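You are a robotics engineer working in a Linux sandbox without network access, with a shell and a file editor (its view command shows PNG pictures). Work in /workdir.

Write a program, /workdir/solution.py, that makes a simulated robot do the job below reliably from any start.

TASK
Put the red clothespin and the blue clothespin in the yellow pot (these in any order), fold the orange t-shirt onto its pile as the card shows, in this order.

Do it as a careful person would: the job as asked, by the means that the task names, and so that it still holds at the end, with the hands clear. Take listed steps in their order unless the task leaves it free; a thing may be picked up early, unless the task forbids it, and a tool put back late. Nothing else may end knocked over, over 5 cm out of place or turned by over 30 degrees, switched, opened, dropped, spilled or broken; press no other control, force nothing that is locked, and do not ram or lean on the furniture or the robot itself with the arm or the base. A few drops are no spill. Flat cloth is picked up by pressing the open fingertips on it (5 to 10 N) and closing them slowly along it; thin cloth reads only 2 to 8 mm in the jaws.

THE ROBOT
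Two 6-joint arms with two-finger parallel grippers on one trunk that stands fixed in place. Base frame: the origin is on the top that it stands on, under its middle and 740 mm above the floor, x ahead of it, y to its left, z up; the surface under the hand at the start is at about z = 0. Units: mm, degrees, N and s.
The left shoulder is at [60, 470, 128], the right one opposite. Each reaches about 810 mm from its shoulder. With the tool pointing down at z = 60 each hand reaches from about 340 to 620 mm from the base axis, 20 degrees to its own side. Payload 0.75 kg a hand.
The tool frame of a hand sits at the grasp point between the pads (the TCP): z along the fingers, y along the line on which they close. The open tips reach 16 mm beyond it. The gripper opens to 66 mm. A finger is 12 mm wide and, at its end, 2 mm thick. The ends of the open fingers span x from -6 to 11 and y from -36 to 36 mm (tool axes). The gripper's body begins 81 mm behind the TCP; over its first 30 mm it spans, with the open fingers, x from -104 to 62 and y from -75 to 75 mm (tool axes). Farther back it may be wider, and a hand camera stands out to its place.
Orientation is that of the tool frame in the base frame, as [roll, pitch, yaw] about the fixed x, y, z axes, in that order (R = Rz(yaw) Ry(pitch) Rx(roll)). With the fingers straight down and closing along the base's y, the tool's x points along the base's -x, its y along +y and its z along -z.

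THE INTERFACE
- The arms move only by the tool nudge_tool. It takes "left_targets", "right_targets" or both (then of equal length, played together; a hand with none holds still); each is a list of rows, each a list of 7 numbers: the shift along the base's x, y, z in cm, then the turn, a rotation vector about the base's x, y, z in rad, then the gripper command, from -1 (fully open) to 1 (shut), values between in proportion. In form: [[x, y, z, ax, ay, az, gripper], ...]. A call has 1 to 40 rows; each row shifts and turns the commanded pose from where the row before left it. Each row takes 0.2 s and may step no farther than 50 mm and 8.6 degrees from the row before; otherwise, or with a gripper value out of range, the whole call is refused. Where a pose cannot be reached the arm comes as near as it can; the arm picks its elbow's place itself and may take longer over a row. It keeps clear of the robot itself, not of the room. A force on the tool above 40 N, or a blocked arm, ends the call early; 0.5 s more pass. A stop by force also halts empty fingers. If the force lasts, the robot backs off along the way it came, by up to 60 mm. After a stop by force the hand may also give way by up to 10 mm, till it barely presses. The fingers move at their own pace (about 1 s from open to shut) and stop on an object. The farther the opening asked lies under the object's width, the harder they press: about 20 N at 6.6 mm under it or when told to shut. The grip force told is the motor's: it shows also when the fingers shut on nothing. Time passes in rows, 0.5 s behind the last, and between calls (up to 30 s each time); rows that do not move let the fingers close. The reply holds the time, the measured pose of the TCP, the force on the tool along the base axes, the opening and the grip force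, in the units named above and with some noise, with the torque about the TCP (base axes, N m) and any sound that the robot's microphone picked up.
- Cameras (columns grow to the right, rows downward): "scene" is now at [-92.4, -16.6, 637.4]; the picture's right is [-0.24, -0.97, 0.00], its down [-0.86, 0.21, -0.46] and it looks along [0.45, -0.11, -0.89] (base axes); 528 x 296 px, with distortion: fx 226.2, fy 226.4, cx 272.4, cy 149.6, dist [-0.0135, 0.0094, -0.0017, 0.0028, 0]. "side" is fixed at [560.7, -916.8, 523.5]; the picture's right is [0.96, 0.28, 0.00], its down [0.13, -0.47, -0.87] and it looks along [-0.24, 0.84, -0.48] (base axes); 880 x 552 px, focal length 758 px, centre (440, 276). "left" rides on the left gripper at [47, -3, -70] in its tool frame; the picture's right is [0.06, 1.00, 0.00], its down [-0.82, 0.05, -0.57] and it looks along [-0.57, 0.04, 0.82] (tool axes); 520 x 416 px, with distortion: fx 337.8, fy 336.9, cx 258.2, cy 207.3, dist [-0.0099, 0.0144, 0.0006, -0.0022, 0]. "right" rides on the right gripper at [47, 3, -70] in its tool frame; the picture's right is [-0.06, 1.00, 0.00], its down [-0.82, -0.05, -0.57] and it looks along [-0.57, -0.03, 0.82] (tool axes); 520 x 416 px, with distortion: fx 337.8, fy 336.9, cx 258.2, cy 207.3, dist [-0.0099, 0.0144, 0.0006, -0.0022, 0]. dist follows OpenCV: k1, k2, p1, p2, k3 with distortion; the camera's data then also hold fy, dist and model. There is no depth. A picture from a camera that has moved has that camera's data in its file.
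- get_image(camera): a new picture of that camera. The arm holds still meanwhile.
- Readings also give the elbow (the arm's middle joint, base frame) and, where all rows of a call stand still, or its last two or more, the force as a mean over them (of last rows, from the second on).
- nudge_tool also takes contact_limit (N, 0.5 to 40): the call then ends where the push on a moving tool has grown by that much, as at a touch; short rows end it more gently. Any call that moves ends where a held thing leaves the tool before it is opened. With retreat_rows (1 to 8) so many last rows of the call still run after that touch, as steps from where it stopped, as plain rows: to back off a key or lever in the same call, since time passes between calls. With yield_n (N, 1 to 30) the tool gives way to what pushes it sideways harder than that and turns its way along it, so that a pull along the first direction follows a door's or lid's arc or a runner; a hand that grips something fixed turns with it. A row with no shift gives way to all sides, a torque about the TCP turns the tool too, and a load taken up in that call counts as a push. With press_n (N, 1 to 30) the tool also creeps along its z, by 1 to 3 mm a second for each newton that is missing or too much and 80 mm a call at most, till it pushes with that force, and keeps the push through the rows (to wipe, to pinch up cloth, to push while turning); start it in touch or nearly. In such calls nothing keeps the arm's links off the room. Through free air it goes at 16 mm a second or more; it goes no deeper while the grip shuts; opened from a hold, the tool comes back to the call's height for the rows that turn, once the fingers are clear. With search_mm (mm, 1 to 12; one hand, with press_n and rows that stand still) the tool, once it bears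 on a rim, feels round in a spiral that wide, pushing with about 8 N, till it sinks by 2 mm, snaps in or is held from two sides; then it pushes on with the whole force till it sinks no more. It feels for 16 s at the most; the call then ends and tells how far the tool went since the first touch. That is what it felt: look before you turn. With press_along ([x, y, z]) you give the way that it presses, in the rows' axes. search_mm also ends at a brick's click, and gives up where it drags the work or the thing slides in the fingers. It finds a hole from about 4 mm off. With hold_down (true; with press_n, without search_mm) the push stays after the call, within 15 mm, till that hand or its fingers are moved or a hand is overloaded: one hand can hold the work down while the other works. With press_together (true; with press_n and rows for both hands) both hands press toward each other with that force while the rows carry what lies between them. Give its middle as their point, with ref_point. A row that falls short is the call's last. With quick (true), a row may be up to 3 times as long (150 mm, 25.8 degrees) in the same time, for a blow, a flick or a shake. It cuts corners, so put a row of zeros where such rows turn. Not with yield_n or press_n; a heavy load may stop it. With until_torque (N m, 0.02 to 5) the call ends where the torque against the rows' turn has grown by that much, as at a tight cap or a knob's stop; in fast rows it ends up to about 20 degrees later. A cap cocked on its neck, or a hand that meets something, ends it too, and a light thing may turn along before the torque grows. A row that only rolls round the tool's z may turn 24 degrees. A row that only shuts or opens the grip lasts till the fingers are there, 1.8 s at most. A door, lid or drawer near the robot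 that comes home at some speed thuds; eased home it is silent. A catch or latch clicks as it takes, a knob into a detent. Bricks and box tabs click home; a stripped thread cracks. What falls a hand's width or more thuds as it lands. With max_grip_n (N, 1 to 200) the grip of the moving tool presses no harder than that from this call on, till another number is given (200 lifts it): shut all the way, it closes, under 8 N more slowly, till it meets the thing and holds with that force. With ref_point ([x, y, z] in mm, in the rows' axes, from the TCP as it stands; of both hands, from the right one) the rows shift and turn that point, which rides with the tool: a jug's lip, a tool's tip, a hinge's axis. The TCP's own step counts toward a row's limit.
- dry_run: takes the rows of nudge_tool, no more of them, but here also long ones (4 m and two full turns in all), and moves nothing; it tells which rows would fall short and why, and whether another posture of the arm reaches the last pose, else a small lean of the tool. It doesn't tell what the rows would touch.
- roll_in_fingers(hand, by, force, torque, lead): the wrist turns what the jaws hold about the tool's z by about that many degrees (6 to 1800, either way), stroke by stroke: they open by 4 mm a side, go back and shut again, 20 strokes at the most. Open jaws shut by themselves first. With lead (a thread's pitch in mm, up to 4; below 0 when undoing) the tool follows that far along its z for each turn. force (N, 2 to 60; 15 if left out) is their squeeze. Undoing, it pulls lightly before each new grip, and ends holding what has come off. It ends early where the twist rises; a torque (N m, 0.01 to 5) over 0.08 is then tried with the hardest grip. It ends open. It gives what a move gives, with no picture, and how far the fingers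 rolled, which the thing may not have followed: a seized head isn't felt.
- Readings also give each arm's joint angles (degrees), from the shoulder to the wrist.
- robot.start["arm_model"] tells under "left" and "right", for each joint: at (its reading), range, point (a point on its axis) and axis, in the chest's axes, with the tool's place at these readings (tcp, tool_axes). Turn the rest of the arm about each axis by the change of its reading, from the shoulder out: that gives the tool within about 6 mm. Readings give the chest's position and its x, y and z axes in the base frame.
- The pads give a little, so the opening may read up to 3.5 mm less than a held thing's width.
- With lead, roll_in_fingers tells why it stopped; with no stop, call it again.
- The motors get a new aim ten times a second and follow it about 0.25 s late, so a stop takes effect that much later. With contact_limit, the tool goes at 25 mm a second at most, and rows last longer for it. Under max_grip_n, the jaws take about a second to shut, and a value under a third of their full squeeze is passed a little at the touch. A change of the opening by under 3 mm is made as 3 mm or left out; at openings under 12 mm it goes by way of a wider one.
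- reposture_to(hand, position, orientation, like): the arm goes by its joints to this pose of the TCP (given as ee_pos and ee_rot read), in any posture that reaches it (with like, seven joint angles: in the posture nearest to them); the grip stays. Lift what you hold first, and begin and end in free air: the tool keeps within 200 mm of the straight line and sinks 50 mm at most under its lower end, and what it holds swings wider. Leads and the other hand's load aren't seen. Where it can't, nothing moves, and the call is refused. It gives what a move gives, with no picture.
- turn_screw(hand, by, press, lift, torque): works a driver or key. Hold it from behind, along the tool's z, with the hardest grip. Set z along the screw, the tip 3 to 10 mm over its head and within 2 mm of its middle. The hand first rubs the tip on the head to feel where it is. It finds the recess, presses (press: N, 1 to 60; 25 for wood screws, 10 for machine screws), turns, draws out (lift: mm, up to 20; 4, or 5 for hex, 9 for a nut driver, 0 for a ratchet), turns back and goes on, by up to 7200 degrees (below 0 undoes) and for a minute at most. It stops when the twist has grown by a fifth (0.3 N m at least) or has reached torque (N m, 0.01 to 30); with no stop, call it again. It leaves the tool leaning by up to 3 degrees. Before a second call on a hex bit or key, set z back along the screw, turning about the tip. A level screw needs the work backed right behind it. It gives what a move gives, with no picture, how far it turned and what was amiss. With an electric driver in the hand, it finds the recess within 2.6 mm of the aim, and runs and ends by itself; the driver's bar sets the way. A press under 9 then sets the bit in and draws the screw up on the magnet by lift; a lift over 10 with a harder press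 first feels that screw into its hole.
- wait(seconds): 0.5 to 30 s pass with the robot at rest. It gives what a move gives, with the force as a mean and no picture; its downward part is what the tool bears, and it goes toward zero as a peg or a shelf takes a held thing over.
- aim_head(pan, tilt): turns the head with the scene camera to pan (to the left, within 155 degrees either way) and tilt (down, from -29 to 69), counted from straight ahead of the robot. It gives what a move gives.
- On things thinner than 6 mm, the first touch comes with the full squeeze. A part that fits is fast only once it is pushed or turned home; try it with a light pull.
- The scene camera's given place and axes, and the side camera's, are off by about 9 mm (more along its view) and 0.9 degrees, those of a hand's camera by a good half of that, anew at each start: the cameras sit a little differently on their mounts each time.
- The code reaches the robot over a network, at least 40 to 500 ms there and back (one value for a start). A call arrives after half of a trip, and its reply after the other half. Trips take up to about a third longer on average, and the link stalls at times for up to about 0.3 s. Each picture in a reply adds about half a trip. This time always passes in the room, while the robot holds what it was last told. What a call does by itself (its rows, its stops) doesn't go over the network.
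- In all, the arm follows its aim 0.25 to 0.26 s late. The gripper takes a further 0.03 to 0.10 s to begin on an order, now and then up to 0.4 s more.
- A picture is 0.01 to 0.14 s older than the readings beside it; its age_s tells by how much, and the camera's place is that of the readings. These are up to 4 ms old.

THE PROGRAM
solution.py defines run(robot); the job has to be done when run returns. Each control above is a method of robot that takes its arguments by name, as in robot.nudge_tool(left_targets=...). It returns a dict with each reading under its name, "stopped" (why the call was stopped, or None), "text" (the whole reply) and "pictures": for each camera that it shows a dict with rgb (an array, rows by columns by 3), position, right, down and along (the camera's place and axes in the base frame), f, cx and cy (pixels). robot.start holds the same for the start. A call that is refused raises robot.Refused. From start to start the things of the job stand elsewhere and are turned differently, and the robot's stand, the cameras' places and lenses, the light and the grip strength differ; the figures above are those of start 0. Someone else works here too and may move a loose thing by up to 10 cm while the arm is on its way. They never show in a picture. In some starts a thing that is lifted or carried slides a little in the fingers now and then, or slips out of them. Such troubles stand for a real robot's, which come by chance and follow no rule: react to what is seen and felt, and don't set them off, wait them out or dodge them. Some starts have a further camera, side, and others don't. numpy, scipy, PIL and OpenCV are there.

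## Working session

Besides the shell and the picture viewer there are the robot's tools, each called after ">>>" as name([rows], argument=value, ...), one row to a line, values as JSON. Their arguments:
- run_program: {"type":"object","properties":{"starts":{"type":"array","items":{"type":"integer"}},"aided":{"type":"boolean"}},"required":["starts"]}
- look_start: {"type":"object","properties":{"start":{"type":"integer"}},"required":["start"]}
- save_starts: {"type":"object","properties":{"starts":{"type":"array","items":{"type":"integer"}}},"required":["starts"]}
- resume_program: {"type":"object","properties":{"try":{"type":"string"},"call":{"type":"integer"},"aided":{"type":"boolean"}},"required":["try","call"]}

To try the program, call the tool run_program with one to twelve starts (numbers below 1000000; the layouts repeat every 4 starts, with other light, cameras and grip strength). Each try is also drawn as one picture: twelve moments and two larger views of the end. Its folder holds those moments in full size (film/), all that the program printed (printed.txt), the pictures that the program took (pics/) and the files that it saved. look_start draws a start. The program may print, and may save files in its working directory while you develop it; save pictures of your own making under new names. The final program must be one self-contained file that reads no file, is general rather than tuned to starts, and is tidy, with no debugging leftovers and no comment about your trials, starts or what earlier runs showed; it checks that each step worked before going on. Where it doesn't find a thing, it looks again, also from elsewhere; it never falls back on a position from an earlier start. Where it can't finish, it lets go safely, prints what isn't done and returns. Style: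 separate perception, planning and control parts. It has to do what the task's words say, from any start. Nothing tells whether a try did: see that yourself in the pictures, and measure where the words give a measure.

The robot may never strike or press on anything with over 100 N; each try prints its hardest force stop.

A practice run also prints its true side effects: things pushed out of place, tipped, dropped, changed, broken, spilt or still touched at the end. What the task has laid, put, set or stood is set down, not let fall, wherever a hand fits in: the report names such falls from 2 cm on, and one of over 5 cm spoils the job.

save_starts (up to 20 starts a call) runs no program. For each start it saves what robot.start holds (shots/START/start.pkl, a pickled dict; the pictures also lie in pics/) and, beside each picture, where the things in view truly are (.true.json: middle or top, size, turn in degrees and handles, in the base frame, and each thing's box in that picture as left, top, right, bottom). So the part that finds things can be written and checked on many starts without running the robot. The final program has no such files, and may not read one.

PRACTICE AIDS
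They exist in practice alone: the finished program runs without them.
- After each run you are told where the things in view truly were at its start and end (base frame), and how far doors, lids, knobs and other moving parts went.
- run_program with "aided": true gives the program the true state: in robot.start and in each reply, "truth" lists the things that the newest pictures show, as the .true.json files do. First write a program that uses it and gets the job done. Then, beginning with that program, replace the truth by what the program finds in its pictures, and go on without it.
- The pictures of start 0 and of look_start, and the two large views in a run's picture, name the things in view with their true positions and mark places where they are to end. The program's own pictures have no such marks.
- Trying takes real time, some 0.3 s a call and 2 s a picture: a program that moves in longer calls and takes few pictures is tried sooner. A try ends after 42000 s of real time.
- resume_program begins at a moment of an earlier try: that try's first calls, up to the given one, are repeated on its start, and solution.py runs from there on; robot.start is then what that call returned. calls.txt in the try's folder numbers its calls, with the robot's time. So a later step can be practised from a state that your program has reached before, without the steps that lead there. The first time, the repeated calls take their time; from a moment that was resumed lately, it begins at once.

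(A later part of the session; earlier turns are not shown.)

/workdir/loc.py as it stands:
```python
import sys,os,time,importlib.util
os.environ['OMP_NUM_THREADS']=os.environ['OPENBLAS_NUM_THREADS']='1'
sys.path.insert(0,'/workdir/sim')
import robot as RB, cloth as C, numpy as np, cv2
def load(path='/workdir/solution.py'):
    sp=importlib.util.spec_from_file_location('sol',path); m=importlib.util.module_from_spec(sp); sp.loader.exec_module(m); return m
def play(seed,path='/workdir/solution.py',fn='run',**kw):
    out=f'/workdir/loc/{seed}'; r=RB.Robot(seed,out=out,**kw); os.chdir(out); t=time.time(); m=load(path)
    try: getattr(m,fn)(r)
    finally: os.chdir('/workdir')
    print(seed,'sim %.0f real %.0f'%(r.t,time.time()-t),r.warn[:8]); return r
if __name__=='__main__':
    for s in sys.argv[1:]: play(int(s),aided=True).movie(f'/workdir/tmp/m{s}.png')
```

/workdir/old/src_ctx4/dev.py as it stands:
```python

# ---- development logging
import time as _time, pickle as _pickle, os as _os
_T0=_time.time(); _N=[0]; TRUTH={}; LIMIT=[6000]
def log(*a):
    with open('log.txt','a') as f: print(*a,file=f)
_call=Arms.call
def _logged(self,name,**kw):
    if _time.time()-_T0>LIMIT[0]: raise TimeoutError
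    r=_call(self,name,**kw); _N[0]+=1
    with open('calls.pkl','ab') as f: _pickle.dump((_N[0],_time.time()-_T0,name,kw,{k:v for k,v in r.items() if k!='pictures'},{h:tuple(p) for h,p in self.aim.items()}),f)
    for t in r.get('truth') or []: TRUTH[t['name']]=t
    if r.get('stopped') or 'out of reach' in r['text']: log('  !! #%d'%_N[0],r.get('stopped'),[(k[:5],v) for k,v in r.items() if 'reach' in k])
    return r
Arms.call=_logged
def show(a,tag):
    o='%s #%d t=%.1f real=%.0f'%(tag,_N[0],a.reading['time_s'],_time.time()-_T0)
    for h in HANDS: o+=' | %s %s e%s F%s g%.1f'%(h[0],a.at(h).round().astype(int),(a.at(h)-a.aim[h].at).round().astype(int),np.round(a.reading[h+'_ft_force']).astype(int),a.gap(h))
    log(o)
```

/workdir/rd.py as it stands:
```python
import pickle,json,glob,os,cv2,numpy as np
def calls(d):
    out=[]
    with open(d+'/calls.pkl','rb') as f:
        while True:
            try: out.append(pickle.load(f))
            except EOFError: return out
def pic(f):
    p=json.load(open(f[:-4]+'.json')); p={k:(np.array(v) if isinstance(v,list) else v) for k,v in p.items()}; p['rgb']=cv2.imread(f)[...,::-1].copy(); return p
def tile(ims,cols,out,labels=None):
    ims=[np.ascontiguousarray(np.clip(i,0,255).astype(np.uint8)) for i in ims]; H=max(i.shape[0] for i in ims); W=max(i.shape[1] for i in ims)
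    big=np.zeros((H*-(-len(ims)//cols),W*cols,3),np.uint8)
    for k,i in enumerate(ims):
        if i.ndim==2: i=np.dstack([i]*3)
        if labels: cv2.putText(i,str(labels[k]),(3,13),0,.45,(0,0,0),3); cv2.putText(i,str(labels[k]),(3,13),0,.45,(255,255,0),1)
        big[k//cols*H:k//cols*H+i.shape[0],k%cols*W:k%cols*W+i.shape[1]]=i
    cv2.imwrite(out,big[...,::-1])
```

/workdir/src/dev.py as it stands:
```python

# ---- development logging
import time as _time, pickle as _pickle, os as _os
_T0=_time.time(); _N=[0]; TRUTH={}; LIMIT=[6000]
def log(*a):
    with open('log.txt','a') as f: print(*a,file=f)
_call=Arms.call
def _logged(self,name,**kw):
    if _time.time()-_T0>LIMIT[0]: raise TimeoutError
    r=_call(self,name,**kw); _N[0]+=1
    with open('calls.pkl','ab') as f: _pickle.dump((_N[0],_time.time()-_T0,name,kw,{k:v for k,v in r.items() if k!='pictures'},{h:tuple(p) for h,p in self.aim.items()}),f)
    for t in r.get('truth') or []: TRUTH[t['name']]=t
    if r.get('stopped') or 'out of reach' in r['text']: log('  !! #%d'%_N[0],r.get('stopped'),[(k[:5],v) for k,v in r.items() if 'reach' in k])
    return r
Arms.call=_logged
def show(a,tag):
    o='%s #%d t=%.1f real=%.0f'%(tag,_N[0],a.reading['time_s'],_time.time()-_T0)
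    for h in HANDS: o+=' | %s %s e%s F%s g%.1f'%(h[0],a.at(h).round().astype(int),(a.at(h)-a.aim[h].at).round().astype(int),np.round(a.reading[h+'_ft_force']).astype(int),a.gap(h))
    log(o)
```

```bash
cd /workdir; cat p/4control.py p/dev.py
```

```text
# ================================================================ control

ROW_TIME = .2
EMPTY, FIRM = .1, 1.3       # what shut fingers read with nothing in them, and at least with a good hold on cloth


class Arms:
    """Both arms and the head; keeps track of the commanded poses."""

    def __init__(self, robot):
        self.robot = robot
        self.reading = robot.start
        self.aim = {hand: Pose(self.at(hand), self.turn(hand), OPENING) for hand in HANDS}

    def turn(self, hand):
        return Rotation.from_euler('xyz', self.reading[hand + '_ee_rot'], degrees=True).as_matrix()

    def at(self, hand):
        return np.array(self.reading[hand + '_ee_pos'], float) + TIP * self.turn(hand)[:, 2]

    def gap(self, hand):
        return self.reading[hand + '_finger_gap']

    def holds(self, hand, least=EMPTY):
        return self.aim[hand].gap == 0 and self.gap(hand) > least

    def held(self):
        return {hand: self.aim[hand]._replace(at=self.at(hand)) for hand in HANDS}

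    def pull(self):
        """How hard the hands are drawn toward each other, with the joints' friction."""
        return (self.reading['right_ft_force'][1] - self.reading['left_ft_force'][1]) / 2

    def call(self, name, **arguments):
        try:
            reply = getattr(self.robot, name)(**arguments)
        except self.robot.Refused as refusal:
            raise Trouble(f'{name} was refused: {refusal}')
        if 'left_ee_pos' in reply:
            self.reading = reply
        return reply

    def picture(self, camera):
        return self.call('get_image', camera=camera)['pictures'][camera]

    @staticmethod
    def leg(starts, goals, speed, spin):
        """The poses, one row apart, by which the hands reach their goals together."""
        def between(start, goal, part):
            return Pose(start.at + (goal.at - start.at) * part,
                        spun(twist_between(start.turn, goal.turn) * part) @ start.turn, goal.gap)

        def rows(olds, news):
            most = 1e-3
            for hand in goals:
                old, new = olds[hand], news[hand]
                step = new.at - old.at - TIP * (new.turn - old.turn)[:, 2]
                most = max(most, norm(step) / speed, math.degrees(norm(twist_between(old.turn, new.turn))) / spin)
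            return most / ROW_TIME

        fine = 3 * math.ceil(rows(starts, goals))
        path = [starts]
        for part in np.arange(1, fine + 1) / fine:
            poses = {hand: between(starts[hand], goals[hand], part) for hand in goals}
            path.append({hand: unwound(hand, path[-1][hand], pose._replace(turn=reaching(hand, pose.at, pose.turn)))
                         for hand, pose in poses.items()})
        spent = np.cumsum([0] + [rows(old, new) for old, new in zip(path, path[1:])])
        count = math.ceil(spent[-1])
        places = np.interp(np.arange(1, count + 1) / count, spent / spent[-1], range(fine + 1))
        return [{hand: between(path[index][hand], path[index + 1][hand], place - index) for hand in goals}
                for place, index in zip(places, np.minimum(places.astype(int), fine - 1))]

    def move(self, ways, speed=240., spin=42., **options):
        """Moves through lists of poses, in which a None keeps that value; raises if it is cut short."""
        if speed > 240 or spin > 42:
            options['quick'] = True
        poses = [{hand: self.aim[hand] for hand in ways}]
        for index in range(max(map(len, ways.values()))):
            goals = {hand: Pose(*(old if new is None else new for old, new in
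                                  zip(poses[-1][hand], way[index] if index < len(way) else Pose())))
                     for hand, way in ways.items()}
            poses += self.leg(poses[-1], goals, speed, spin)
        for first in range(1, len(poses), 40):
            self.play(poses[first:first + 40], options)

    def play(self, poses, options):
        targets = {}
        for hand in poses[0]:
            track = [self.aim[hand]] + [pose[hand] for pose in poses]
            targets[hand + '_targets'] = [
                [*((new.at - old.at - TIP * (new.turn - old.turn)[:, 2]) / 10).tolist(),
                 *twist_between(old.turn, new.turn).tolist(), float(np.clip(1 - 2 * new.gap / OPENING, -1, 1))]
                for old, new in zip(track, track[1:])]
        reply = self.call('nudge_tool', **targets, **options)
        fault = reply['stopped'] or ('a pose was out of reach' if 'out of reach' in reply['text'] else None)
        for hand, pose in poses[-1].items():
            self.aim[hand] = Pose(self.at(hand), self.turn(hand), pose.gap) if fault or 'press_n' in options else pose
        if fault:
            raise Trouble(fault)

    def settle(self, goals, within=3.):
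        """Takes out what the soft joints leave between the fingertips and their goals."""
        misses = {hand: goal - self.at(hand) for hand, goal in goals.items()}
        ways = {hand: [Pose(self.aim[hand].at + np.clip(miss, -25, 25))]
                for hand, miss in misses.items() if np.abs(miss).max() > within}
        if ways:
            self.move(ways)

    def park(self, hands=HANDS):
        """Opens the fingers, rises clear of the top's things and goes out of sight."""
        ways = {}
        for hand in hands:
            at = self.aim[hand].at
            pulled_in = 60 if norm(at - SHOULDER[hand]) > 560 else 0
            ways[hand] = [Pose(point(at[:2] - pulled_in * outward(hand, at), max(at[2], 140))), parked(hand)]
        self.move(ways, speed=300, spin=70)

    def try_pinch(self, grasps, tries):
        """Presses the open fingertips on cloth and shuts them; tries again where they come up empty."""
        press = {'press_n': 7., 'press_along': [0, 0, -1]}
        for attempt in range(tries):
            self.move({hand: [stance(hand, grasp.at, z, grasp.yaw, grasp.lean, grasp.gap)
                              for z in (grasp.height + (40 if attempt else 110), grasp.height + 30, grasp.height)]
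                       for hand, grasp in grasps.items()}, spin=60)
            self.settle({hand: point(grasp.at, grasp.height) for hand, grasp in grasps.items()})
            for _ in range(3):
                self.move({hand: [Pose()] * 5 for hand in grasps}, **press)
                if all(self.at(hand)[2] < grasp.height - 10 for hand, grasp in grasps.items()):
                    break
            self.move({hand: [Pose(gap=0)] for hand in grasps}, **press)
            grasps = {hand: grasp._replace(gap=min(grasp.gap + 10, OPENING))
                      for hand, grasp in grasps.items() if not self.holds(hand, FIRM)}
            if not grasps:
                return True
            press['press_n'] += 1.5
        return False

    def pinch(self, grasps):
        if not self.try_pinch(grasps, 3):
            raise Trouble('the fingers found no cloth')

    def grab(self, hand, grasp):
        """Takes the upper folds of a heap; tells whether it got any."""
        self.move({hand: [stance(hand, grasp.at, grasp.height + z, grasp.yaw, gap=grasp.gap) for z in (130, 0)]
                         + [Pose(gap=0)]}, spin=60)
        return self.holds(hand, FIRM)

    def carry(self, ways, **options):
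        self.move(ways, **options)
        if not all(map(self.holds, ways)):
            raise Trouble('what was held slipped out')

    def let_go(self, hands, gap=30., aside=np.zeros(3)):
        """Opens a little, draws the fingers out from the cloth and parks."""
        self.move({hand: [Pose(gap=gap), Pose(self.aim[hand].at + aside),
                          Pose(self.aim[hand].at + aside + 25 * UP - 70 * self.aim[hand].turn[:, 2])] for hand in hands})
        self.park(hands)

    def set_down(self, y):
        """Lays what the hands still hold on the top, around a y."""
        holding = [hand for hand in HANDS if self.aim[hand].gap == 0]
        idle = [hand for hand in HANDS if hand not in holding]
        if idle:
            self.move({hand: [Pose(gap=OPENING)] for hand in idle})
            self.park(idle)
        if holding:
            ways = {}
            for hand in holding:
                xy = np.array([220., y + (90. if len(holding) == 2 else 30.) * SIDE[hand]])
                yaw = heading(outward(hand, xy))
                ways[hand] = [Pose(self.aim[hand].at + 60 * UP), stance(hand, xy, 130, yaw), stance(hand, xy, 40, yaw)]
            self.move(ways, speed=180)
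            self.let_go(holding)

    def push(self, hand, touch, inward, travel):
        """Slides a thing along the top with the open fingers' ends, leaned so that they meet it low down."""
        yaw, lean, z = yaw_for(hand, touch, turned(inward)), 32 * inward, 9.
        start = touch - 30 * inward
        self.move({hand: [stance(hand, start, height, yaw, lean, OPENING) for height in (140, z + 15)]}, spin=60)
        self.settle({hand: point(start, z)})
        z += self.aim[hand].at[2] - self.at(hand)[2]
        self.move({hand: [stance(hand, touch + travel * part, z, yaw, lean) for part in (0, .5, 1)]}, speed=100)
        self.move({hand: [stance(hand, touch + travel - back * inward, height, yaw, lean)
                          for back, height in ((25, z + 8), (40, 150))]})
        self.park([hand])




# ---- development logging
import time as _time, pickle as _pickle, functools as _ft
_T0=_time.time(); _N=[0]; TRUTH={}; LIMIT=[5400]; LOCAL=[False]; _A=[None]
class Stop(Exception): pass
def fmt(x):
    if isinstance(x,np.ndarray): return 'mask%d'%area(x) if x.dtype==bool else str(np.round(x).astype(int).tolist()).replace(' ','')
    if isinstance(x,Fit): return 'fit %d o%s up%d s%.3f'%(x.score,fmt(x.frame.origin),heading(x.frame.up),x.frame.scale)
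    if isinstance(x,Box): return 'box(%s %d %dx%d)'%(fmt(x.middle),heading(x.axis),x.length,x.width)
    if isinstance(x,Grasp): return 'G(%s y%d g%d)'%(fmt(x.at),x.yaw,x.gap)
    if isinstance(x,dict): return '{'+' '.join('%s:%s'%(k[0],fmt(v)) for k,v in x.items())+'}'
    if isinstance(x,(tuple,list)): return '('+' '.join(map(fmt,x))+')'
    if isinstance(x,(float,np.floating)): return '%.0f'%x
    return str(x)[:40]
def log(*a):
    with open('log.txt','a') as f: print('#%d t%.0f r%d'%(_N[0],_A[0].reading['time_s'],(_time.time()-_T0)/60),*[x if isinstance(x,str) else fmt(x) for x in a],file=f)
_call=Arms.call
def _logged(self,name,**kw):
    _A[0]=self; LOCAL[0]='setbox' in vars(type(self.robot))
    if _time.time()-_T0>LIMIT[0]: raise Stop
    r=_call(self,name,**kw); _N[0]+=1
    with open('calls.pkl','ab') as f: _pickle.dump((_N[0],_time.time()-_T0,name,kw,{k:v for k,v in r.items() if k!='pictures'},{h:tuple(p) for h,p in self.aim.items()}),f)
    for t in r.get('truth') or []: TRUTH[t['name']]=t
    if r.get('stopped') or 'out of reach' in r['text']: log('  !!',str(r.get('stopped')),str([(k[:5],v) for k,v in r.items() if 'reach' in k]),hands())
    return r
Arms.call=_logged
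def hands():
    a=_A[0]; return ' | '.join('%s %s e%s L%d g%.1f'%(h[0],fmt(a.at(h)),fmt(a.at(h)-a.aim[h].at+1e-9),math.degrees(math.acos(min(1,-a.turn(h)[2,2]))),a.gap(h)) for h in HANDS if norm(a.at(h)-parked(h).at)>40)
def snap(*cams):
    a=_A[0]
    if LOCAL[0]: return
    for c in cams:
        if c!='side' or 'side' in a.robot.start['pictures']: a.picture(c)
def truth():
    t=TRUTH.get('orange t-shirt')
    return '' if not t else 'T%s open %.2f top %d'%(fmt(np.array(t['own_corners']+[t['neck']])[:,:2]),t['lies_open'],t['top_z'])
def watch(owner,name,after=None,before=None):
    old=getattr(owner,name) if owner else globals()[name]
    def new(*a,**k):
        if before: before(*a,**k)
        r=old(*a,**k)
        if after: after(r,*a,**k)
        return r
    setattr(owner,name,new) if owner else globals().__setitem__(name,new)
watch(None,'fit_shirt',lambda r,m:log(r,m,truth()))
watch(Scene,'wrinkles',lambda r,*a:log('wrinkles %.1f'%r))
watch(Arms,'pull',lambda r,*a:log('pull %.1f'%r))
watch(Arms,'carry',lambda r,a,w,**k:snap('side') if len(w)>1 else 0)
watch(None,'lies_flat',lambda r,f,m:log('flat',r,[f.frame.local(p.at[:2]) for p in m.values()],'%.1f %.1f %.1f %.1f'%(f.seen('hem',1,(156,0)),f.seen('side',1),f.seen('sleeve',1),f.seen('shoulder',1))))
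watch(Scene,'shows_print',lambda r,*a:log('print',r))
watch(None,'fit_camera',lambda r,p,t,q:log('camera',r[0],len(t),'res %.1f'%np.abs(View(p,*r).pixels(t)-q).mean()))
watch(Scene,'hanging_length',lambda r,*a:log('hang',r,hands(),truth()))
watch(Arms,'try_pinch',lambda r,a,g,n:(log('pinched',r,hands()),snap(*g)),lambda a,g,n:log('pinch',g))
watch(Arms,'push',lambda r,a,*p:log('push',p))
watch(Arms,'let_go',None,lambda a,h,*r:log('let go',hands()))
watch(Job,'fold',lambda r,*a:snap('side'))
watch(Job,'track_pile',lambda r,j:log('pile',j.pile,[np.array(TRUTH[n]['centre'][:2]+[TRUTH[n]['yaw']-90]) for n in TRUTH if 'folded' in n]))
watch(None,'strip_misses',lambda r,m,f:log('strip',r[:,[0,4,7,10,14]],f.origin,heading(f.up),truth()))
watch(None,'misfit',lambda r,m,b,w:log('misfit',b,r,truth()))
watch(Job,'pick_pin',lambda r,j,h,c,p:log('pin',c,p,r,hands()))
watch(Job,'pin_in_pot',lambda r,j,c,p:log('in pot',c,r,p,[np.array(TRUTH[n]['centre']) for n in ('pot',c+' clothespin') if n in TRUTH]))
watch(Job,'recover',None,lambda j:(log('RECOVER',hands()),LIMIT.__setitem__(0,min(LIMIT[0],7200))))
watch(Job,'lay_on_pile',lambda r,j,p:(misfit(r[0],box_of(r[0]).facing(r[1].axis),r[1]),log('on pile',r[1],'beyond %.0f'%r[1].beyond(rim_of(r[0])[0]).max()),snap('side')))
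def extend(t): LIMIT[0]=max(LIMIT[0],t)
watch(Job,'lay_by_side',None,lambda *a:extend(7200))
watch(Job,'fold',None,lambda *a:extend(9000))
watch(Job,'lay_on_pile',None,lambda *a:extend(10200))
def print(*a,_p=print,**k):
    if 'file' in k: return _p(*a,**k)
    log('>>',*a)
_put=Job.put_pin
Job.put_pin=lambda j,*a: None if LOCAL[0] else _put(j,*a)
_run=run
def run(robot):
    try: _run(robot)
    except Stop: log('TIME')
```

```bash
cd /workdir; cat p/5task.py
```

```text
# ================================================================ the job

class Job:
    """Looks, has the steps planned and done, and checks each of them."""

    def __init__(self, robot):
        self.arms = Arms(robot)
        self.camera = ()
        self.edge = None
        self.pile = None
        self.pile_home = None   # set while the pile is away from it

    # ---------------------------------------------------------------- looking

    def look(self):
        return Scene(View(self.arms.picture('scene'), *self.camera), self.edge)

    def find(self, what, finder):
        """A scene and what the finder sees in it; if need be the head is turned for another look."""
        for pan, tilt in ((None, None), (0, 60), (-25, 55), (25, 55)):
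            if pan is not None:
                self.arms.call('aim_head', pan=pan, tilt=tilt)
            scene = self.look()
            found = finder(scene)
            if pan:
                self.arms.call('aim_head', pan=0, tilt=60)
            if found is not None:
                return scene, found
        raise Trouble(f'{what} is not in sight')

    def shirt(self, *heights):
        return self.find('the t-shirt', lambda scene: scene.shirt(*heights))

    def calibrate(self):
        """Shows the head camera the fingertips at some places, to learn how it sits on its mount."""
        arms = self.arms
        arms.call('aim_head', pan=0, tilt=60)
        arms.move({hand: [Pose(point(arms.at(hand)[:2] - 60 * outward(hand, arms.at(hand)), max(arms.at(hand)[2], 200))),
                          parked(hand)] for hand in HANDS}, spin=60)
        picture = arms.picture('scene')
        view = View(picture)
        heap = Scene(view).shirt(70)
        tips, pixels = [], []
        for x, y in ((170, 320), (130, 190), (255, 215), (385, 185)):
            spots = {hand: np.array([x, y * SIDE[hand]]) for hand in HANDS}
            spots = {hand: spot for hand, spot in spots.items()
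                     if heap is None or np.linalg.norm(GRID[heap] - spot, axis=1).min() > 40}
            if not spots:
                continue
            aways = {hand: unit(spot - view.eye[:2]) for hand, spot in spots.items()}
            arms.move({hand: [stance(hand, spot, z, heading(aways[hand]), -22 * aways[hand], 0.) for z in (140, 72)]
                       for hand, spot in spots.items()}, speed=300, spin=70)
            shown = View(arms.picture('scene'))
            for hand in spots:
                pixel = find_fingertips(shown, arms.at(hand), arms.turn(hand))
                if pixel is not None:
                    tips.append(arms.at(hand))
                    pixels.append(pixel)
            arms.move({hand: [Pose(arms.aim[hand].at + 70 * UP)] for hand in spots}, speed=300)
        arms.park()
        if len(tips) < 3:
            raise Trouble('the fingertips were not seen')
        self.camera = fit_camera(picture, np.array(tips), np.array(pixels))
        self.edge = self.look().edge

    # ---------------------------------------------------------------- the clothespins

    def pick_pin(self, hand, colour, pin):
        """Returns the yaw and the height at which the pin was gripped."""
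        arms = self.arms
        for _ in range(3):
            yaw = yaw_for(hand, pin.middle, turned(pin.axis))
            arms.move({hand: [stance(hand, pin.middle - 22 * compass(yaw), z, yaw, gap=46.) for z in (116, 46)]}, spin=60)
            seen = Scene(View(arms.picture(hand)), self.edge).pin(colour, 13)
            if seen is None:
                raise Trouble(f'the {colour} clothespin is no longer there')
            pin, before = seen, pin
            if norm(pin.middle - before.middle) < 30:
                break
        yaw = yaw_for(hand, pin.middle, turned(pin.axis))
        arms.move({hand: [stance(hand, pin.middle - (arms.at(hand) - arms.aim[hand].at)[:2], 32, yaw)]})
        arms.settle({hand: point(pin.middle, 30)}, 2)
        arms.move({hand: [Pose(arms.aim[hand].at - 25 * UP)]}, speed=100)
        arms.settle({hand: point(pin.middle, 5)})
        arms.move({hand: [Pose(gap=0)]}, max_grip_n=14)
        if not 7 < arms.gap(hand) < 26:
            arms.move({hand: [Pose(gap=46.)]})
            raise Trouble(f'the {colour} clothespin was missed')
        return yaw, arms.at(hand)[2]

    def put_pin(self, colour, aside):
        arms = self.arms
        scene, pot = self.find('the pot', Scene.pot)
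        inside = pot.beyond(GRID) < 4
        if scene.pin(colour, within=~inside) is None and self.pin_in_pot(colour, pot):
            return
        _, pin = self.find(f'the {colour} clothespin', lambda scene: scene.pin(colour, within=~inside))
        hand = min(HANDS, key=lambda hand: max(norm(at - SHOULDER[hand][:2]) for at in (pin.middle, pot.middle)))
        yaw, height = self.pick_pin(hand, colour, pin)
        arms.carry({hand: [Pose(arms.aim[hand].at + 58 * UP)]}, speed=160)
        for _ in range(3):
            along = pot.facing(compass(yaw)).axis
            spot = pot.middle + aside * turned(along)
            arms.carry({hand: [stance(hand, spot, 66, heading(along))]}, speed=160)
            seen = self.look().pot()
            if seen is None or abs(seen.length * seen.width / (pot.length * pot.width) - 1) > .2:
                break
            if norm(seen.middle - pot.middle) < 15:
                break
            pot = seen
        arms.settle({hand: point(spot, 62)}, 2)
        arms.carry({hand: [Pose(arms.aim[hand].at + (height + 12 - arms.at(hand)[2]) * UP)]}, speed=100)
        arms.settle({hand: point(spot, height + 6)}, 2)
        arms.move({hand: [Pose(gap=arms.gap(hand) + 9), Pose(arms.aim[hand].at + 80 * UP)]}, max_grip_n=200)
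        arms.park([hand])
        if not self.pin_in_pot(colour, self.find('the pot', Scene.pot)[1]):
            raise Trouble(f'the {colour} clothespin is not seen in the pot')

    def pin_in_pot(self, colour, pot):
        """Looks into the pot from above with a hand's camera."""
        hand = min(HANDS, key=lambda hand: norm(pot.middle - SHOULDER[hand][:2]))
        way = unit(pot.middle)
        self.arms.move({hand: [stance(hand, pot.middle - 10 * way, 150, heading(way), -20 * way)]}, spin=60)
        scene = Scene(View(self.arms.picture(hand)), self.edge)
        self.arms.park([hand])
        return area(scene.footprint(colour, 14) & ((scene.pot() or pot).beyond(GRID) < 4)) > 400

    # ---------------------------------------------------------------- spreading the shirt

    def unfold(self, hand, at_corner, lane):
        """Takes the lowest tip, hand after hand, until the shirt is held by a diagonal, and lays it out."""
        arms = self.arms
        for turn in range(6):
            arms.carry({hand: [Pose(arms.aim[hand].at + 100 * UP), hang_pose(hand)]}, spin=50)
            length = self.look().hanging_length(arms.at(hand))
            ready = at_corner and length > 430 - 10 * turn
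            arms.carry({hand: trail_way(hand, length, lane, not ready)}, speed=220, spin=50)
            held, other = arms.at(hand)[:2], OTHER[hand]
            if not ready:
                arms.let_go([hand], 50.)
            tip, inward = tip_of(self.shirt(4)[1], lambda points: points @ compass(-58 * SIDE[hand]))
            if not can_pinch(other, tip, self.edge, 700) or ready and norm(tip - held) < 190:
                raise Trouble('the lowest tip lies out of reach')
            arms.pinch({other: tip_grasp(other, tip, inward)})
            if ready:
                return self.lay_by_diagonal(lane)
            hand, at_corner = other, True
        raise Trouble('the t-shirt does not come loose')

    def lay_by_diagonal(self, lane):
        """Draws the hands apart, eases off by what the cloth is stretched, and lays it down."""
        arms = self.arms
        arms.carry(raising_ways(arms.held(), diagonal_drape(SLACK_SPAN, lane), self.edge), speed=220)
        slack, drape = arms.pull(), diagonal_drape(DIAGONAL, lane)
        arms.carry({hand: [hanging_pose(hand, yaw_of(arms.aim[hand].turn), drape, self.edge)] for hand in HANDS})
        drape = diagonal_drape(DIAGONAL / (1 + STRETCH * max(arms.pull() - slack - 1, 0)), lane)
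        arms.carry(laying_ways(arms.held(), drape, self.edge), speed=190)
        arms.let_go(HANDS)

    def lay_by_side(self, grasps, lane):
        """Turns the shirt over like a page and draws it flat; the hands keep their hold."""
        arms, drape = self.arms, side_drape(grasps, lane)
        arms.pinch(grasps)
        arms.carry(raising_ways(arms.held(), drape, self.edge), speed=220)
        arms.carry(laying_ways(arms.held(), drape, self.edge), speed=190)

    def take_up(self, mask, fit, lane):
        """Lifts the shirt by the best place that offers, and lays it out anew."""
        arms = self.arms
        if area(mask) < HEAP_AREA:
            hand, grasp = heap_grasp(mask, self.edge, self.pile)
            if arms.grab(hand, grasp):
                return self.unfold(hand, False, lane)
            arms.let_go([hand])
        hand, grasp = corner_grasp(mask, fit, self.edge) or stray_grasp(mask, self.edge)
        arms.pinch({hand: grasp})
        self.unfold(hand, True, lane)

    def spread(self):
        """Brings the shirt flat and face down; returns its frame while the hands still hold its near edge."""
        laid = 0
        for _ in range(12):
            scene, mask = self.shirt(4)
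            fit, lane = fit_shirt(mask), free_lane(scene.pot(), self.pile)
            grasps = side_grasps(mask, fit, self.edge)
            if grasps is None:
                self.take_up(mask, fit, lane)
                continue
            self.lay_by_side(grasps, lane)
            laid += 1
            scene, mask = self.shirt(4)
            fit = fit_shirt(mask)
            if (lies_flat(fit, self.arms.held()) and not scene.shows_print(fit.frame)
                    and scene.wrinkles(fit.frame) < 4 + laid):
                return fit.frame
            self.arms.let_go(HANDS)
        raise Trouble('the t-shirt does not come to lie flat')

    # ---------------------------------------------------------------- folding

    def fold(self, fold):
        """Carries what the hands hold over to the fold's ends and lets go; returns the shirt's patch."""
        arms = self.arms
        way = unit(fold.ends[HEM_HAND] - arms.at(HEM_HAND)[:2])
        arms.carry(fold_ways(arms.held(), fold), speed=140)
        arms.settle({hand: point(end, fold.height) for hand, end in fold.ends.items()}, 4)
        arms.let_go(HANDS, 16., point(18 * way, 14))
        return self.shirt(2, 12)[1]

    def fold_up(self):
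        """Spreads and folds the shirt; returns its box, whose axis points to the collar."""
        arms = self.arms
        frame = self.spread()
        mask = self.fold(side_fold(frame, arms.held(), -1))
        fit = fit_shirt(mask)
        grasps = side_grasps(mask, fit, self.edge)
        if grasps is None or fit.frame.up @ frame.up < .97 or np.abs(strip_misses(mask, fit.frame)[0]).max() > 25:
            raise Trouble('the near side did not fold in')
        arms.pinch(grasps)
        frame = aligned(fit.frame, strip_misses(self.shirt(2, 12)[1], fit.frame)[0])
        mask = self.fold(side_fold(frame, arms.held(), 1))
        frame = aligned(frame, strip_misses(mask, frame).mean(0))
        if np.abs(strip_misses(mask, frame)).max() > 25:
            raise Trouble('the far side did not fold in')
        grasps, fold = hem_fold(mask, frame)
        arms.pinch(grasps)
        mask = self.fold(fold)
        packet = box_of(mask).facing(frame.up)
        if max(misfit(mask, packet, FOLDED)) > 45:
            raise Trouble('the hem did not fold up squarely')
        return packet

    # ---------------------------------------------------------------- the pile

    def track_pile(self):
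        """Takes the pile's place from a picture, unless cloth that hangs over it hides its outline."""
        scene = self.look()
        for box in (scene.pile(), scene.stack(self.pile)):
            if box and max(abs(box.length - self.pile.length), abs(box.width - self.pile.width)) < 30:
                self.pile = self.pile._replace(middle=box.middle, axis=box.axis)
                return

    def slide_pile(self, goal, within):
        for _ in range(5):
            self.track_pile()
            if abs(turned(self.pile.axis) @ (goal - self.pile.middle)) < within:
                return
            push = pile_push(self.pile, goal)
            self.arms.push(*push)
            self.pile = self.pile._replace(middle=self.pile.middle + push.travel)
        raise Trouble('the pile does not slide')

    def lay_on_pile(self, packet):
        arms = self.arms
        self.pile = self.find('the pile', Scene.pile)[1]
        self.pile_home = self.pile.middle
        clear = packet.corners()[:, 1].max() + 55 + self.pile.width / 2
        self.slide_pile(np.array([PILE_DOCK[0], max(PILE_DOCK[1], clear)]), 22)
        pile = self.pile
        packet = box_of(self.shirt(4, 16)[1]).facing(packet.axis)
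        arms.pinch(packet_grasps(packet))
        raising, laying = packet_ways(packet, pile)
        arms.carry(raising, speed=170)
        arms.carry(laying, speed=130)
        arms.let_go(HANDS, 30., point(30 * pile.axis, 8))
        mask = self.shirt(PILE_HEIGHT + 4, PILE_HEIGHT + 16)[1]
        return mask, pile

    def put_pile_back(self):
        if self.pile_home is not None:
            self.slide_pile(self.pile_home, 18)
            self.pile_home = None

    def do_shirt(self):
        self.pile = self.pile or self.find('the pile', Scene.pile)[1]
        self.lay_on_pile(self.fold_up())

    # ---------------------------------------------------------------- all of it

    def insist(self, step, tries):
        """Tells whether a step worked within so many tries; after each that fails, the hands let go."""
        for _ in range(tries):
            try:
                step()
                return True
            except Trouble as trouble:
                print('trouble:', trouble)
                self.recover()
        return False

    def recover(self):
        for _ in range(3):
            try:
                self.arms.set_down(0. if self.pile_home is None else -90.)
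                return self.put_pile_back()
            except Trouble as trouble:
                print('trouble:', trouble)

    def do(self):
        """Returns what is left undone."""
        self.insist(self.calibrate, 2)
        undone = [f'the {colour} clothespin is not in the pot' for colour, aside in (('blue', 16), ('red', -16))
                  if not self.insist(lambda: self.put_pin(colour, aside), 4)]
        if not self.insist(self.do_shirt, 6):
            undone.append('the t-shirt is not folded on its pile')
        if not self.insist(self.put_pile_back, 2):
            undone.append('the pile is not back in its place')
        return undone


def run(robot):
    undone = Job(robot).do()
    print('Not done: ' + '; '.join(undone) if undone else 'Done.')
```

View /workdir/start0/pics/000_side.png

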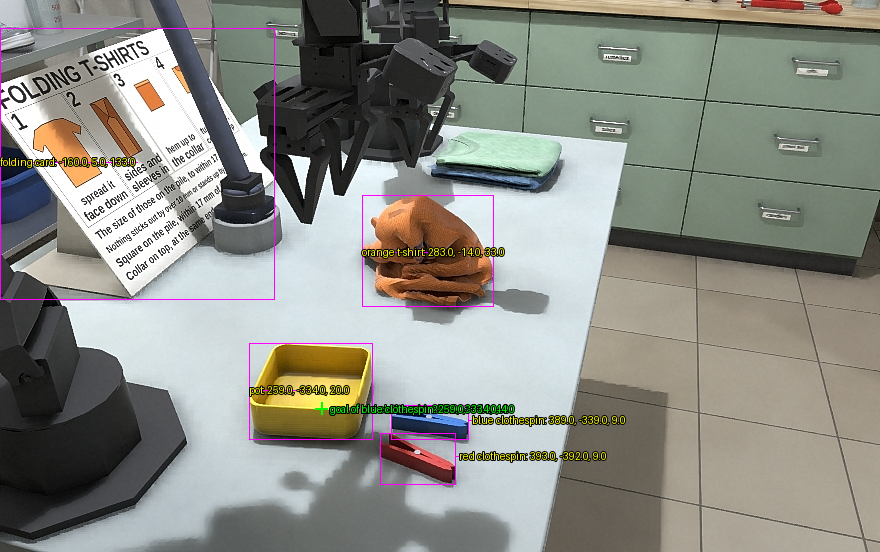

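```bash
cd /workdir; ls; ls runs | tail -30; cat seq.py; cat onp.py; cat dv.py; cat tmp/l3.py
```

```text
__pycache__
cal.py
dv.py
ed.py
exp
fits.py
l2.sh
lab.py
lg.py
loc
loc.py
mk.sh
mkp.sh
mont.py
old
onp.py
p
pics
pin.py
py
rd.py
runs
sds.py
sdz.py
seq.py
sheet.py
shots
shw.py
sim
solution.py
src
start0
ten.py
tmp
017_start1
017_start2
017_start3
018_start9
019_start9
020_start9
021_start12
021_start13
021_start14
021_start15
021_start16
021_start17
021_start18
021_start19
021_start20
021_start21
021_start22
021_start23
022_start24
022_start25
022_start26
022_start27
022_start28
022_start29
022_start30
022_start31
022_start32
022_start33
022_start34
022_start35
# seq.py RUN starts..: top views of the last fold sequence (flat, near, pinched, far, hem, on pile)
from dv import *
run=sys.argv[1]; k=float(os.environ.get('K',1.6)); ims=[];lab=[]; sel=[int(c) for c in os.environ.get('SEL','012345')]
import dv
dv.X0,dv.X1,dv.Y0,dv.Y1=500,70,300,-270
for st in sys.argv[2:]:
    d=f'runs/{run}_start{st}'; L=open(d+'/log.txt').read().split('\n'); pm=picmap(d)
    n0=[int(l.split()[0][1:]) for l in L if ' strip ' in l]
    if not n0: continue
    n0=max(n for n in [int(l.split()[0][1:]) for l in L if ' wrinkles ' in l] if n<n0[-1]); ns=[n for n,f in pm.items() if n>=n0 and 'scene' in f]
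    on=[int(l.split()[0][1:]) for l in L if ' on pile ' in l]; ns=(ns+[None]*5)[:5]+(on[-1:] or [None])
    for i in sel:
        n=ns[i]; ims.append(top(scene(d,n),(4,8,8,10,16,52)[i],k) if n else np.zeros((9,9,3),np.uint8)); lab.append(f'{st}#{n}')
tile(ims,int(os.environ.get('COLS',len(sel))),'tmp/a.png',lab)
# onp.py RUN starts: result on the pile, redrawn in the pile's frame (truth), at the dock and at the end
from dv import *
run=sys.argv[1]; ims=[];lab=[]; k=float(os.environ.get('K',.8))
for d in sorted(glob.glob(f'runs/{run}_start*'),key=lambda s:int(s.split('start')[1])):
    st=d.split('start')[1]
    if sys.argv[2:] and st not in sys.argv[2:]: continue
    on=[int(l.split()[0][1:]) for l in open(d+'/log.txt') if ' on pile ' in l]
    C=calls(d)
    for n in on:
        T={}
        for c in C:
            if c[0]<=n:
                for t in c[4].get('truth') or []: T[t['name']]=t
        s=scene(d,n); g=T['folded green t-shirt']; o=T['orange t-shirt']; ax=compass(g['yaw']-90); mid=np.array(g['centre'][:2]); B=np.array([ax,turned(ax)])
        a,b=np.mgrid[170:-170:-k,140:-140:-k]; P=mid+a[...,None]*ax+b[...,None]*turned(ax)
        im=np.ascontiguousarray(np.clip(s.view.sample(s.view.rgb,np.insert(P,2,60,-1))/s.white*215,0,255).astype(np.uint8))
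        q=lambda p:tuple(map(int,((140-p[1])/k,(170-p[0])/k)))
        cv2.rectangle(im,q((110,89)),q((-110,-89)),(0,0,0),1)
        loc=lambda p:(np.array(p)[...,:2]-mid)@B.T
        for p in loc(o['corners']): cv2.circle(im,q(p),4,(0,0,255),1)
        for p,t in zip(loc(o['own_corners']+[o['neck']]),'HHSSN'): cv2.putText(im,t,q(p+(-4,4)),0,.45,(0,0,0),1)
        print(st,n,'mid',loc(o['centre']).round(),'corners',loc(o['corners']).round().astype(int).tolist(),'top',o['top_z'],'z',o['centre'][2])
        ims.append(im); lab.append(f'{st}#{n}')
tile(ims,int(os.environ.get('COLS',5)),'tmp/a.png',lab)
import sys,re; sys.path.insert(0,'/workdir')
from rd import *
exec(''.join(open(f'/workdir/p/{n}.py').read() for n in ('1geometry','2perception','3planning')))
def camera_of(d):
    if os.path.exists(d+'/cam.pkl'): return pickle.load(open(d+'/cam.pkl','rb'))
    C={c[0]:c for c in calls(d)}; n1=int([l for l in open(d+'/log.txt') if ' camera ' in l][0].split()[0][1:])
    sc=[(n,s) for n,s in picmap(d).items() if n<=n1]; tips=[];px=[]
    for n,s in sc[1:]:
        r=[c for k,c in sorted(C.items()) if k<=n and 'left_ee_pos' in c[4]][-1][4]; v=View(pic(s))
        for h in HANDS:
            R=Rotation.from_euler('xyz',r[h+'_ee_rot'],degrees=True).as_matrix(); at=np.array(r[h+'_ee_pos'])+16*R[:,2]
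            if r[h+'_finger_gap']<25 and at[2]<130:
                p=find_fingertips(v,at,R)
                if p is not None: tips.append(at); px.append(p)
    cam=fit_camera(pic(sc[0][1]),np.array(tips),np.array(px)); pickle.dump(cam,open(d+'/cam.pkl','wb')); return cam
_M={}
def picmap(d):
    if d not in _M:
        g=[c[0] for c in calls(d) if c[2]=='get_image']; f=[s for s in sorted(glob.glob(d+'/pics/*.png'),key=lambda s:int(os.path.basename(s).split('_')[0])) if not os.path.basename(s).startswith('000')]
        _M[d]=dict(zip(g,f[len(f)-len(g):]))
    return _M[d]
def scene(d,n,edge=None): return Scene(View(pic(picmap(d)[n]),*camera_of(d)),edge)
X0,X1,Y0,Y1=540,-10,310,-310
def top(s,z=4,k=2.):
    G=np.stack(np.mgrid[X0:X1:-k,Y0:Y1:-k],-1).astype(float); im=s.view.sample(s.view.rgb,np.insert(G,2,z,-1))
    return np.ascontiguousarray(np.clip(im/s.white*215,0,255).astype(np.uint8))
def px(p,k=2.): return np.round((np.array([X0,Y0])-np.asarray(p)[...,:2])/k)[...,::-1].astype('i4')
def fitlines(d):
    for l in open(d+'/log.txt'):
        w=l.split()
        if w[3]=='fit':
            m=re.search(r'T(\S+)',l); yield int(w[0][1:]),(np.array(eval(m[1])) if m else None),l
def marks(im,T,k=2.):
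    if T is not None:
        for p,t in zip(T,'HHSSN'): cv2.putText(im,t,tuple(map(int,px(p,k)+(-4,4))),0,.4,(0,0,0),1)
def choose(m,F,s):
    g=side_grasps(m,F,s.edge)
    if g: return 'side',g
    if area(m)<HEAP_AREA: return 'heap',{}
    g=corner_grasp(m,F,s.edge)
    if g: return 'corner',dict([g])
    return 'stray',dict([stray_grasp(m,s.edge)])
# kinematic smoke test of the later stages, cloth switched off
import sys,os; sys.path.insert(0,'/workdir')
import loc,numpy as np
import robot as RB, cloth as C
for seed in map(int,sys.argv[1:]):
    out=f'/workdir/loc/{seed}'; r=RB.Robot(seed,out=out,aided=True,state=(205,-10,-90,False),noise=0.3); os.chdir(out)
    m=loc.load('/workdir/solution.py'); run=C.J.run; C.J.run=lambda n:None
    job=m.Job(r); job.calibrate(); job.pile=job.find('pile',m.Scene.pile)[1]
    m.Arms.holds=lambda s,h,l=0: s.aim[h].gap==0
    sc,mask=job.shirt(4); fit=m.fit_shirt(mask); lane=m.free_lane(sc.pot(),job.pile); fr=fit.frame; A=job.arms
    def stage(n): print(seed,n,'t%.0f'%r.t,[w for w in r.warn if 'presses' not in w[1]][:6]); r.warn.clear()
    stage('cal')
    h,g=m.heap_grasp(mask,job.edge,job.pile); A.grab(h,g)
    m.Scene.hanging_length=lambda *a:480.; tip_of=m.tip_of; n=[0]
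    def fake(mask,merit):
        n[0]+=1; s=(-1,1)[n[0]%2==0]; return np.array([335.,-25*s]),m.compass(122*s)
    m.tip_of=fake; job.unfold(h,False,lane); stage('unfold'); m.tip_of=tip_of
    g={'left':m.grasp_along('left',np.array([140.,281]),m.compass(-56),50.),'right':m.grasp_along('right',np.array([435.,102]),m.compass(171),44.)}
    job.lay_by_side(g,lane); A.let_go(m.HANDS); stage('diag side')
    g=m.side_grasps(mask,fit,job.edge); job.lay_by_side(g,lane); stage('side'); print([fr.local(p.at[:2]).round() for p in A.held().values()])
    job.fold(m.side_fold(fr,A.held(),-1)); stage('near')
    A.pinch(g); job.fold(m.side_fold(fr,A.held(),1)); stage('far')
    body=m.drawn(fr.place(np.array([(-85,0),(85,0),(92,420),(-92,420)])))
    g,f=m.hem_fold(body,fr); A.pinch(g); job.fold(f); stage('hem')
    body=m.drawn(fr.place(np.array([(-88,195),(88,195),(92,420),(-92,420)])))
    job.shirt=lambda *a:(None,body); C.X[:C.N,2]=-500
    job.lay_on_pile(m.box_of(body).facing(fr.up)); stage('pile'); print(np.round(r.pile))
    job.put_pile_back(); stage('back'); print(np.round(r.pile))
    C.J.run=run; os.chdir('/workdir')
```

```bash
cd /workdir; K=1.9 ./py seq.py 022 24 25 26 28 29 && cp tmp/a.png tmp/b.png; ./py onp.py 022
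```

```text
24 172 mid [-21.  -3.] corners [[72, -99], [80, 85], [-126, 72], [-129, -102]] top 77.0 z 54.0
25 203 mid [-4. -4.] corners [[85, 95], [-116, 68], [-105, -103], [99, -83]] top 79.0 z 57.0
26 234 mid [-30.  -0.] corners [[83, 71], [-100, 91], [-131, -87], [38, -101]] top 87.0 z 56.0
28 232 mid [-19.   3.] corners [[71, -91], [80, 81], [-118, 74], [-127, -85]] top 79.0 z 57.0
29 226 mid [-2.  2.] corners [[101, 85], [-134, 75], [-117, -75], [88, -85]] top 83.0 z 58.0
```

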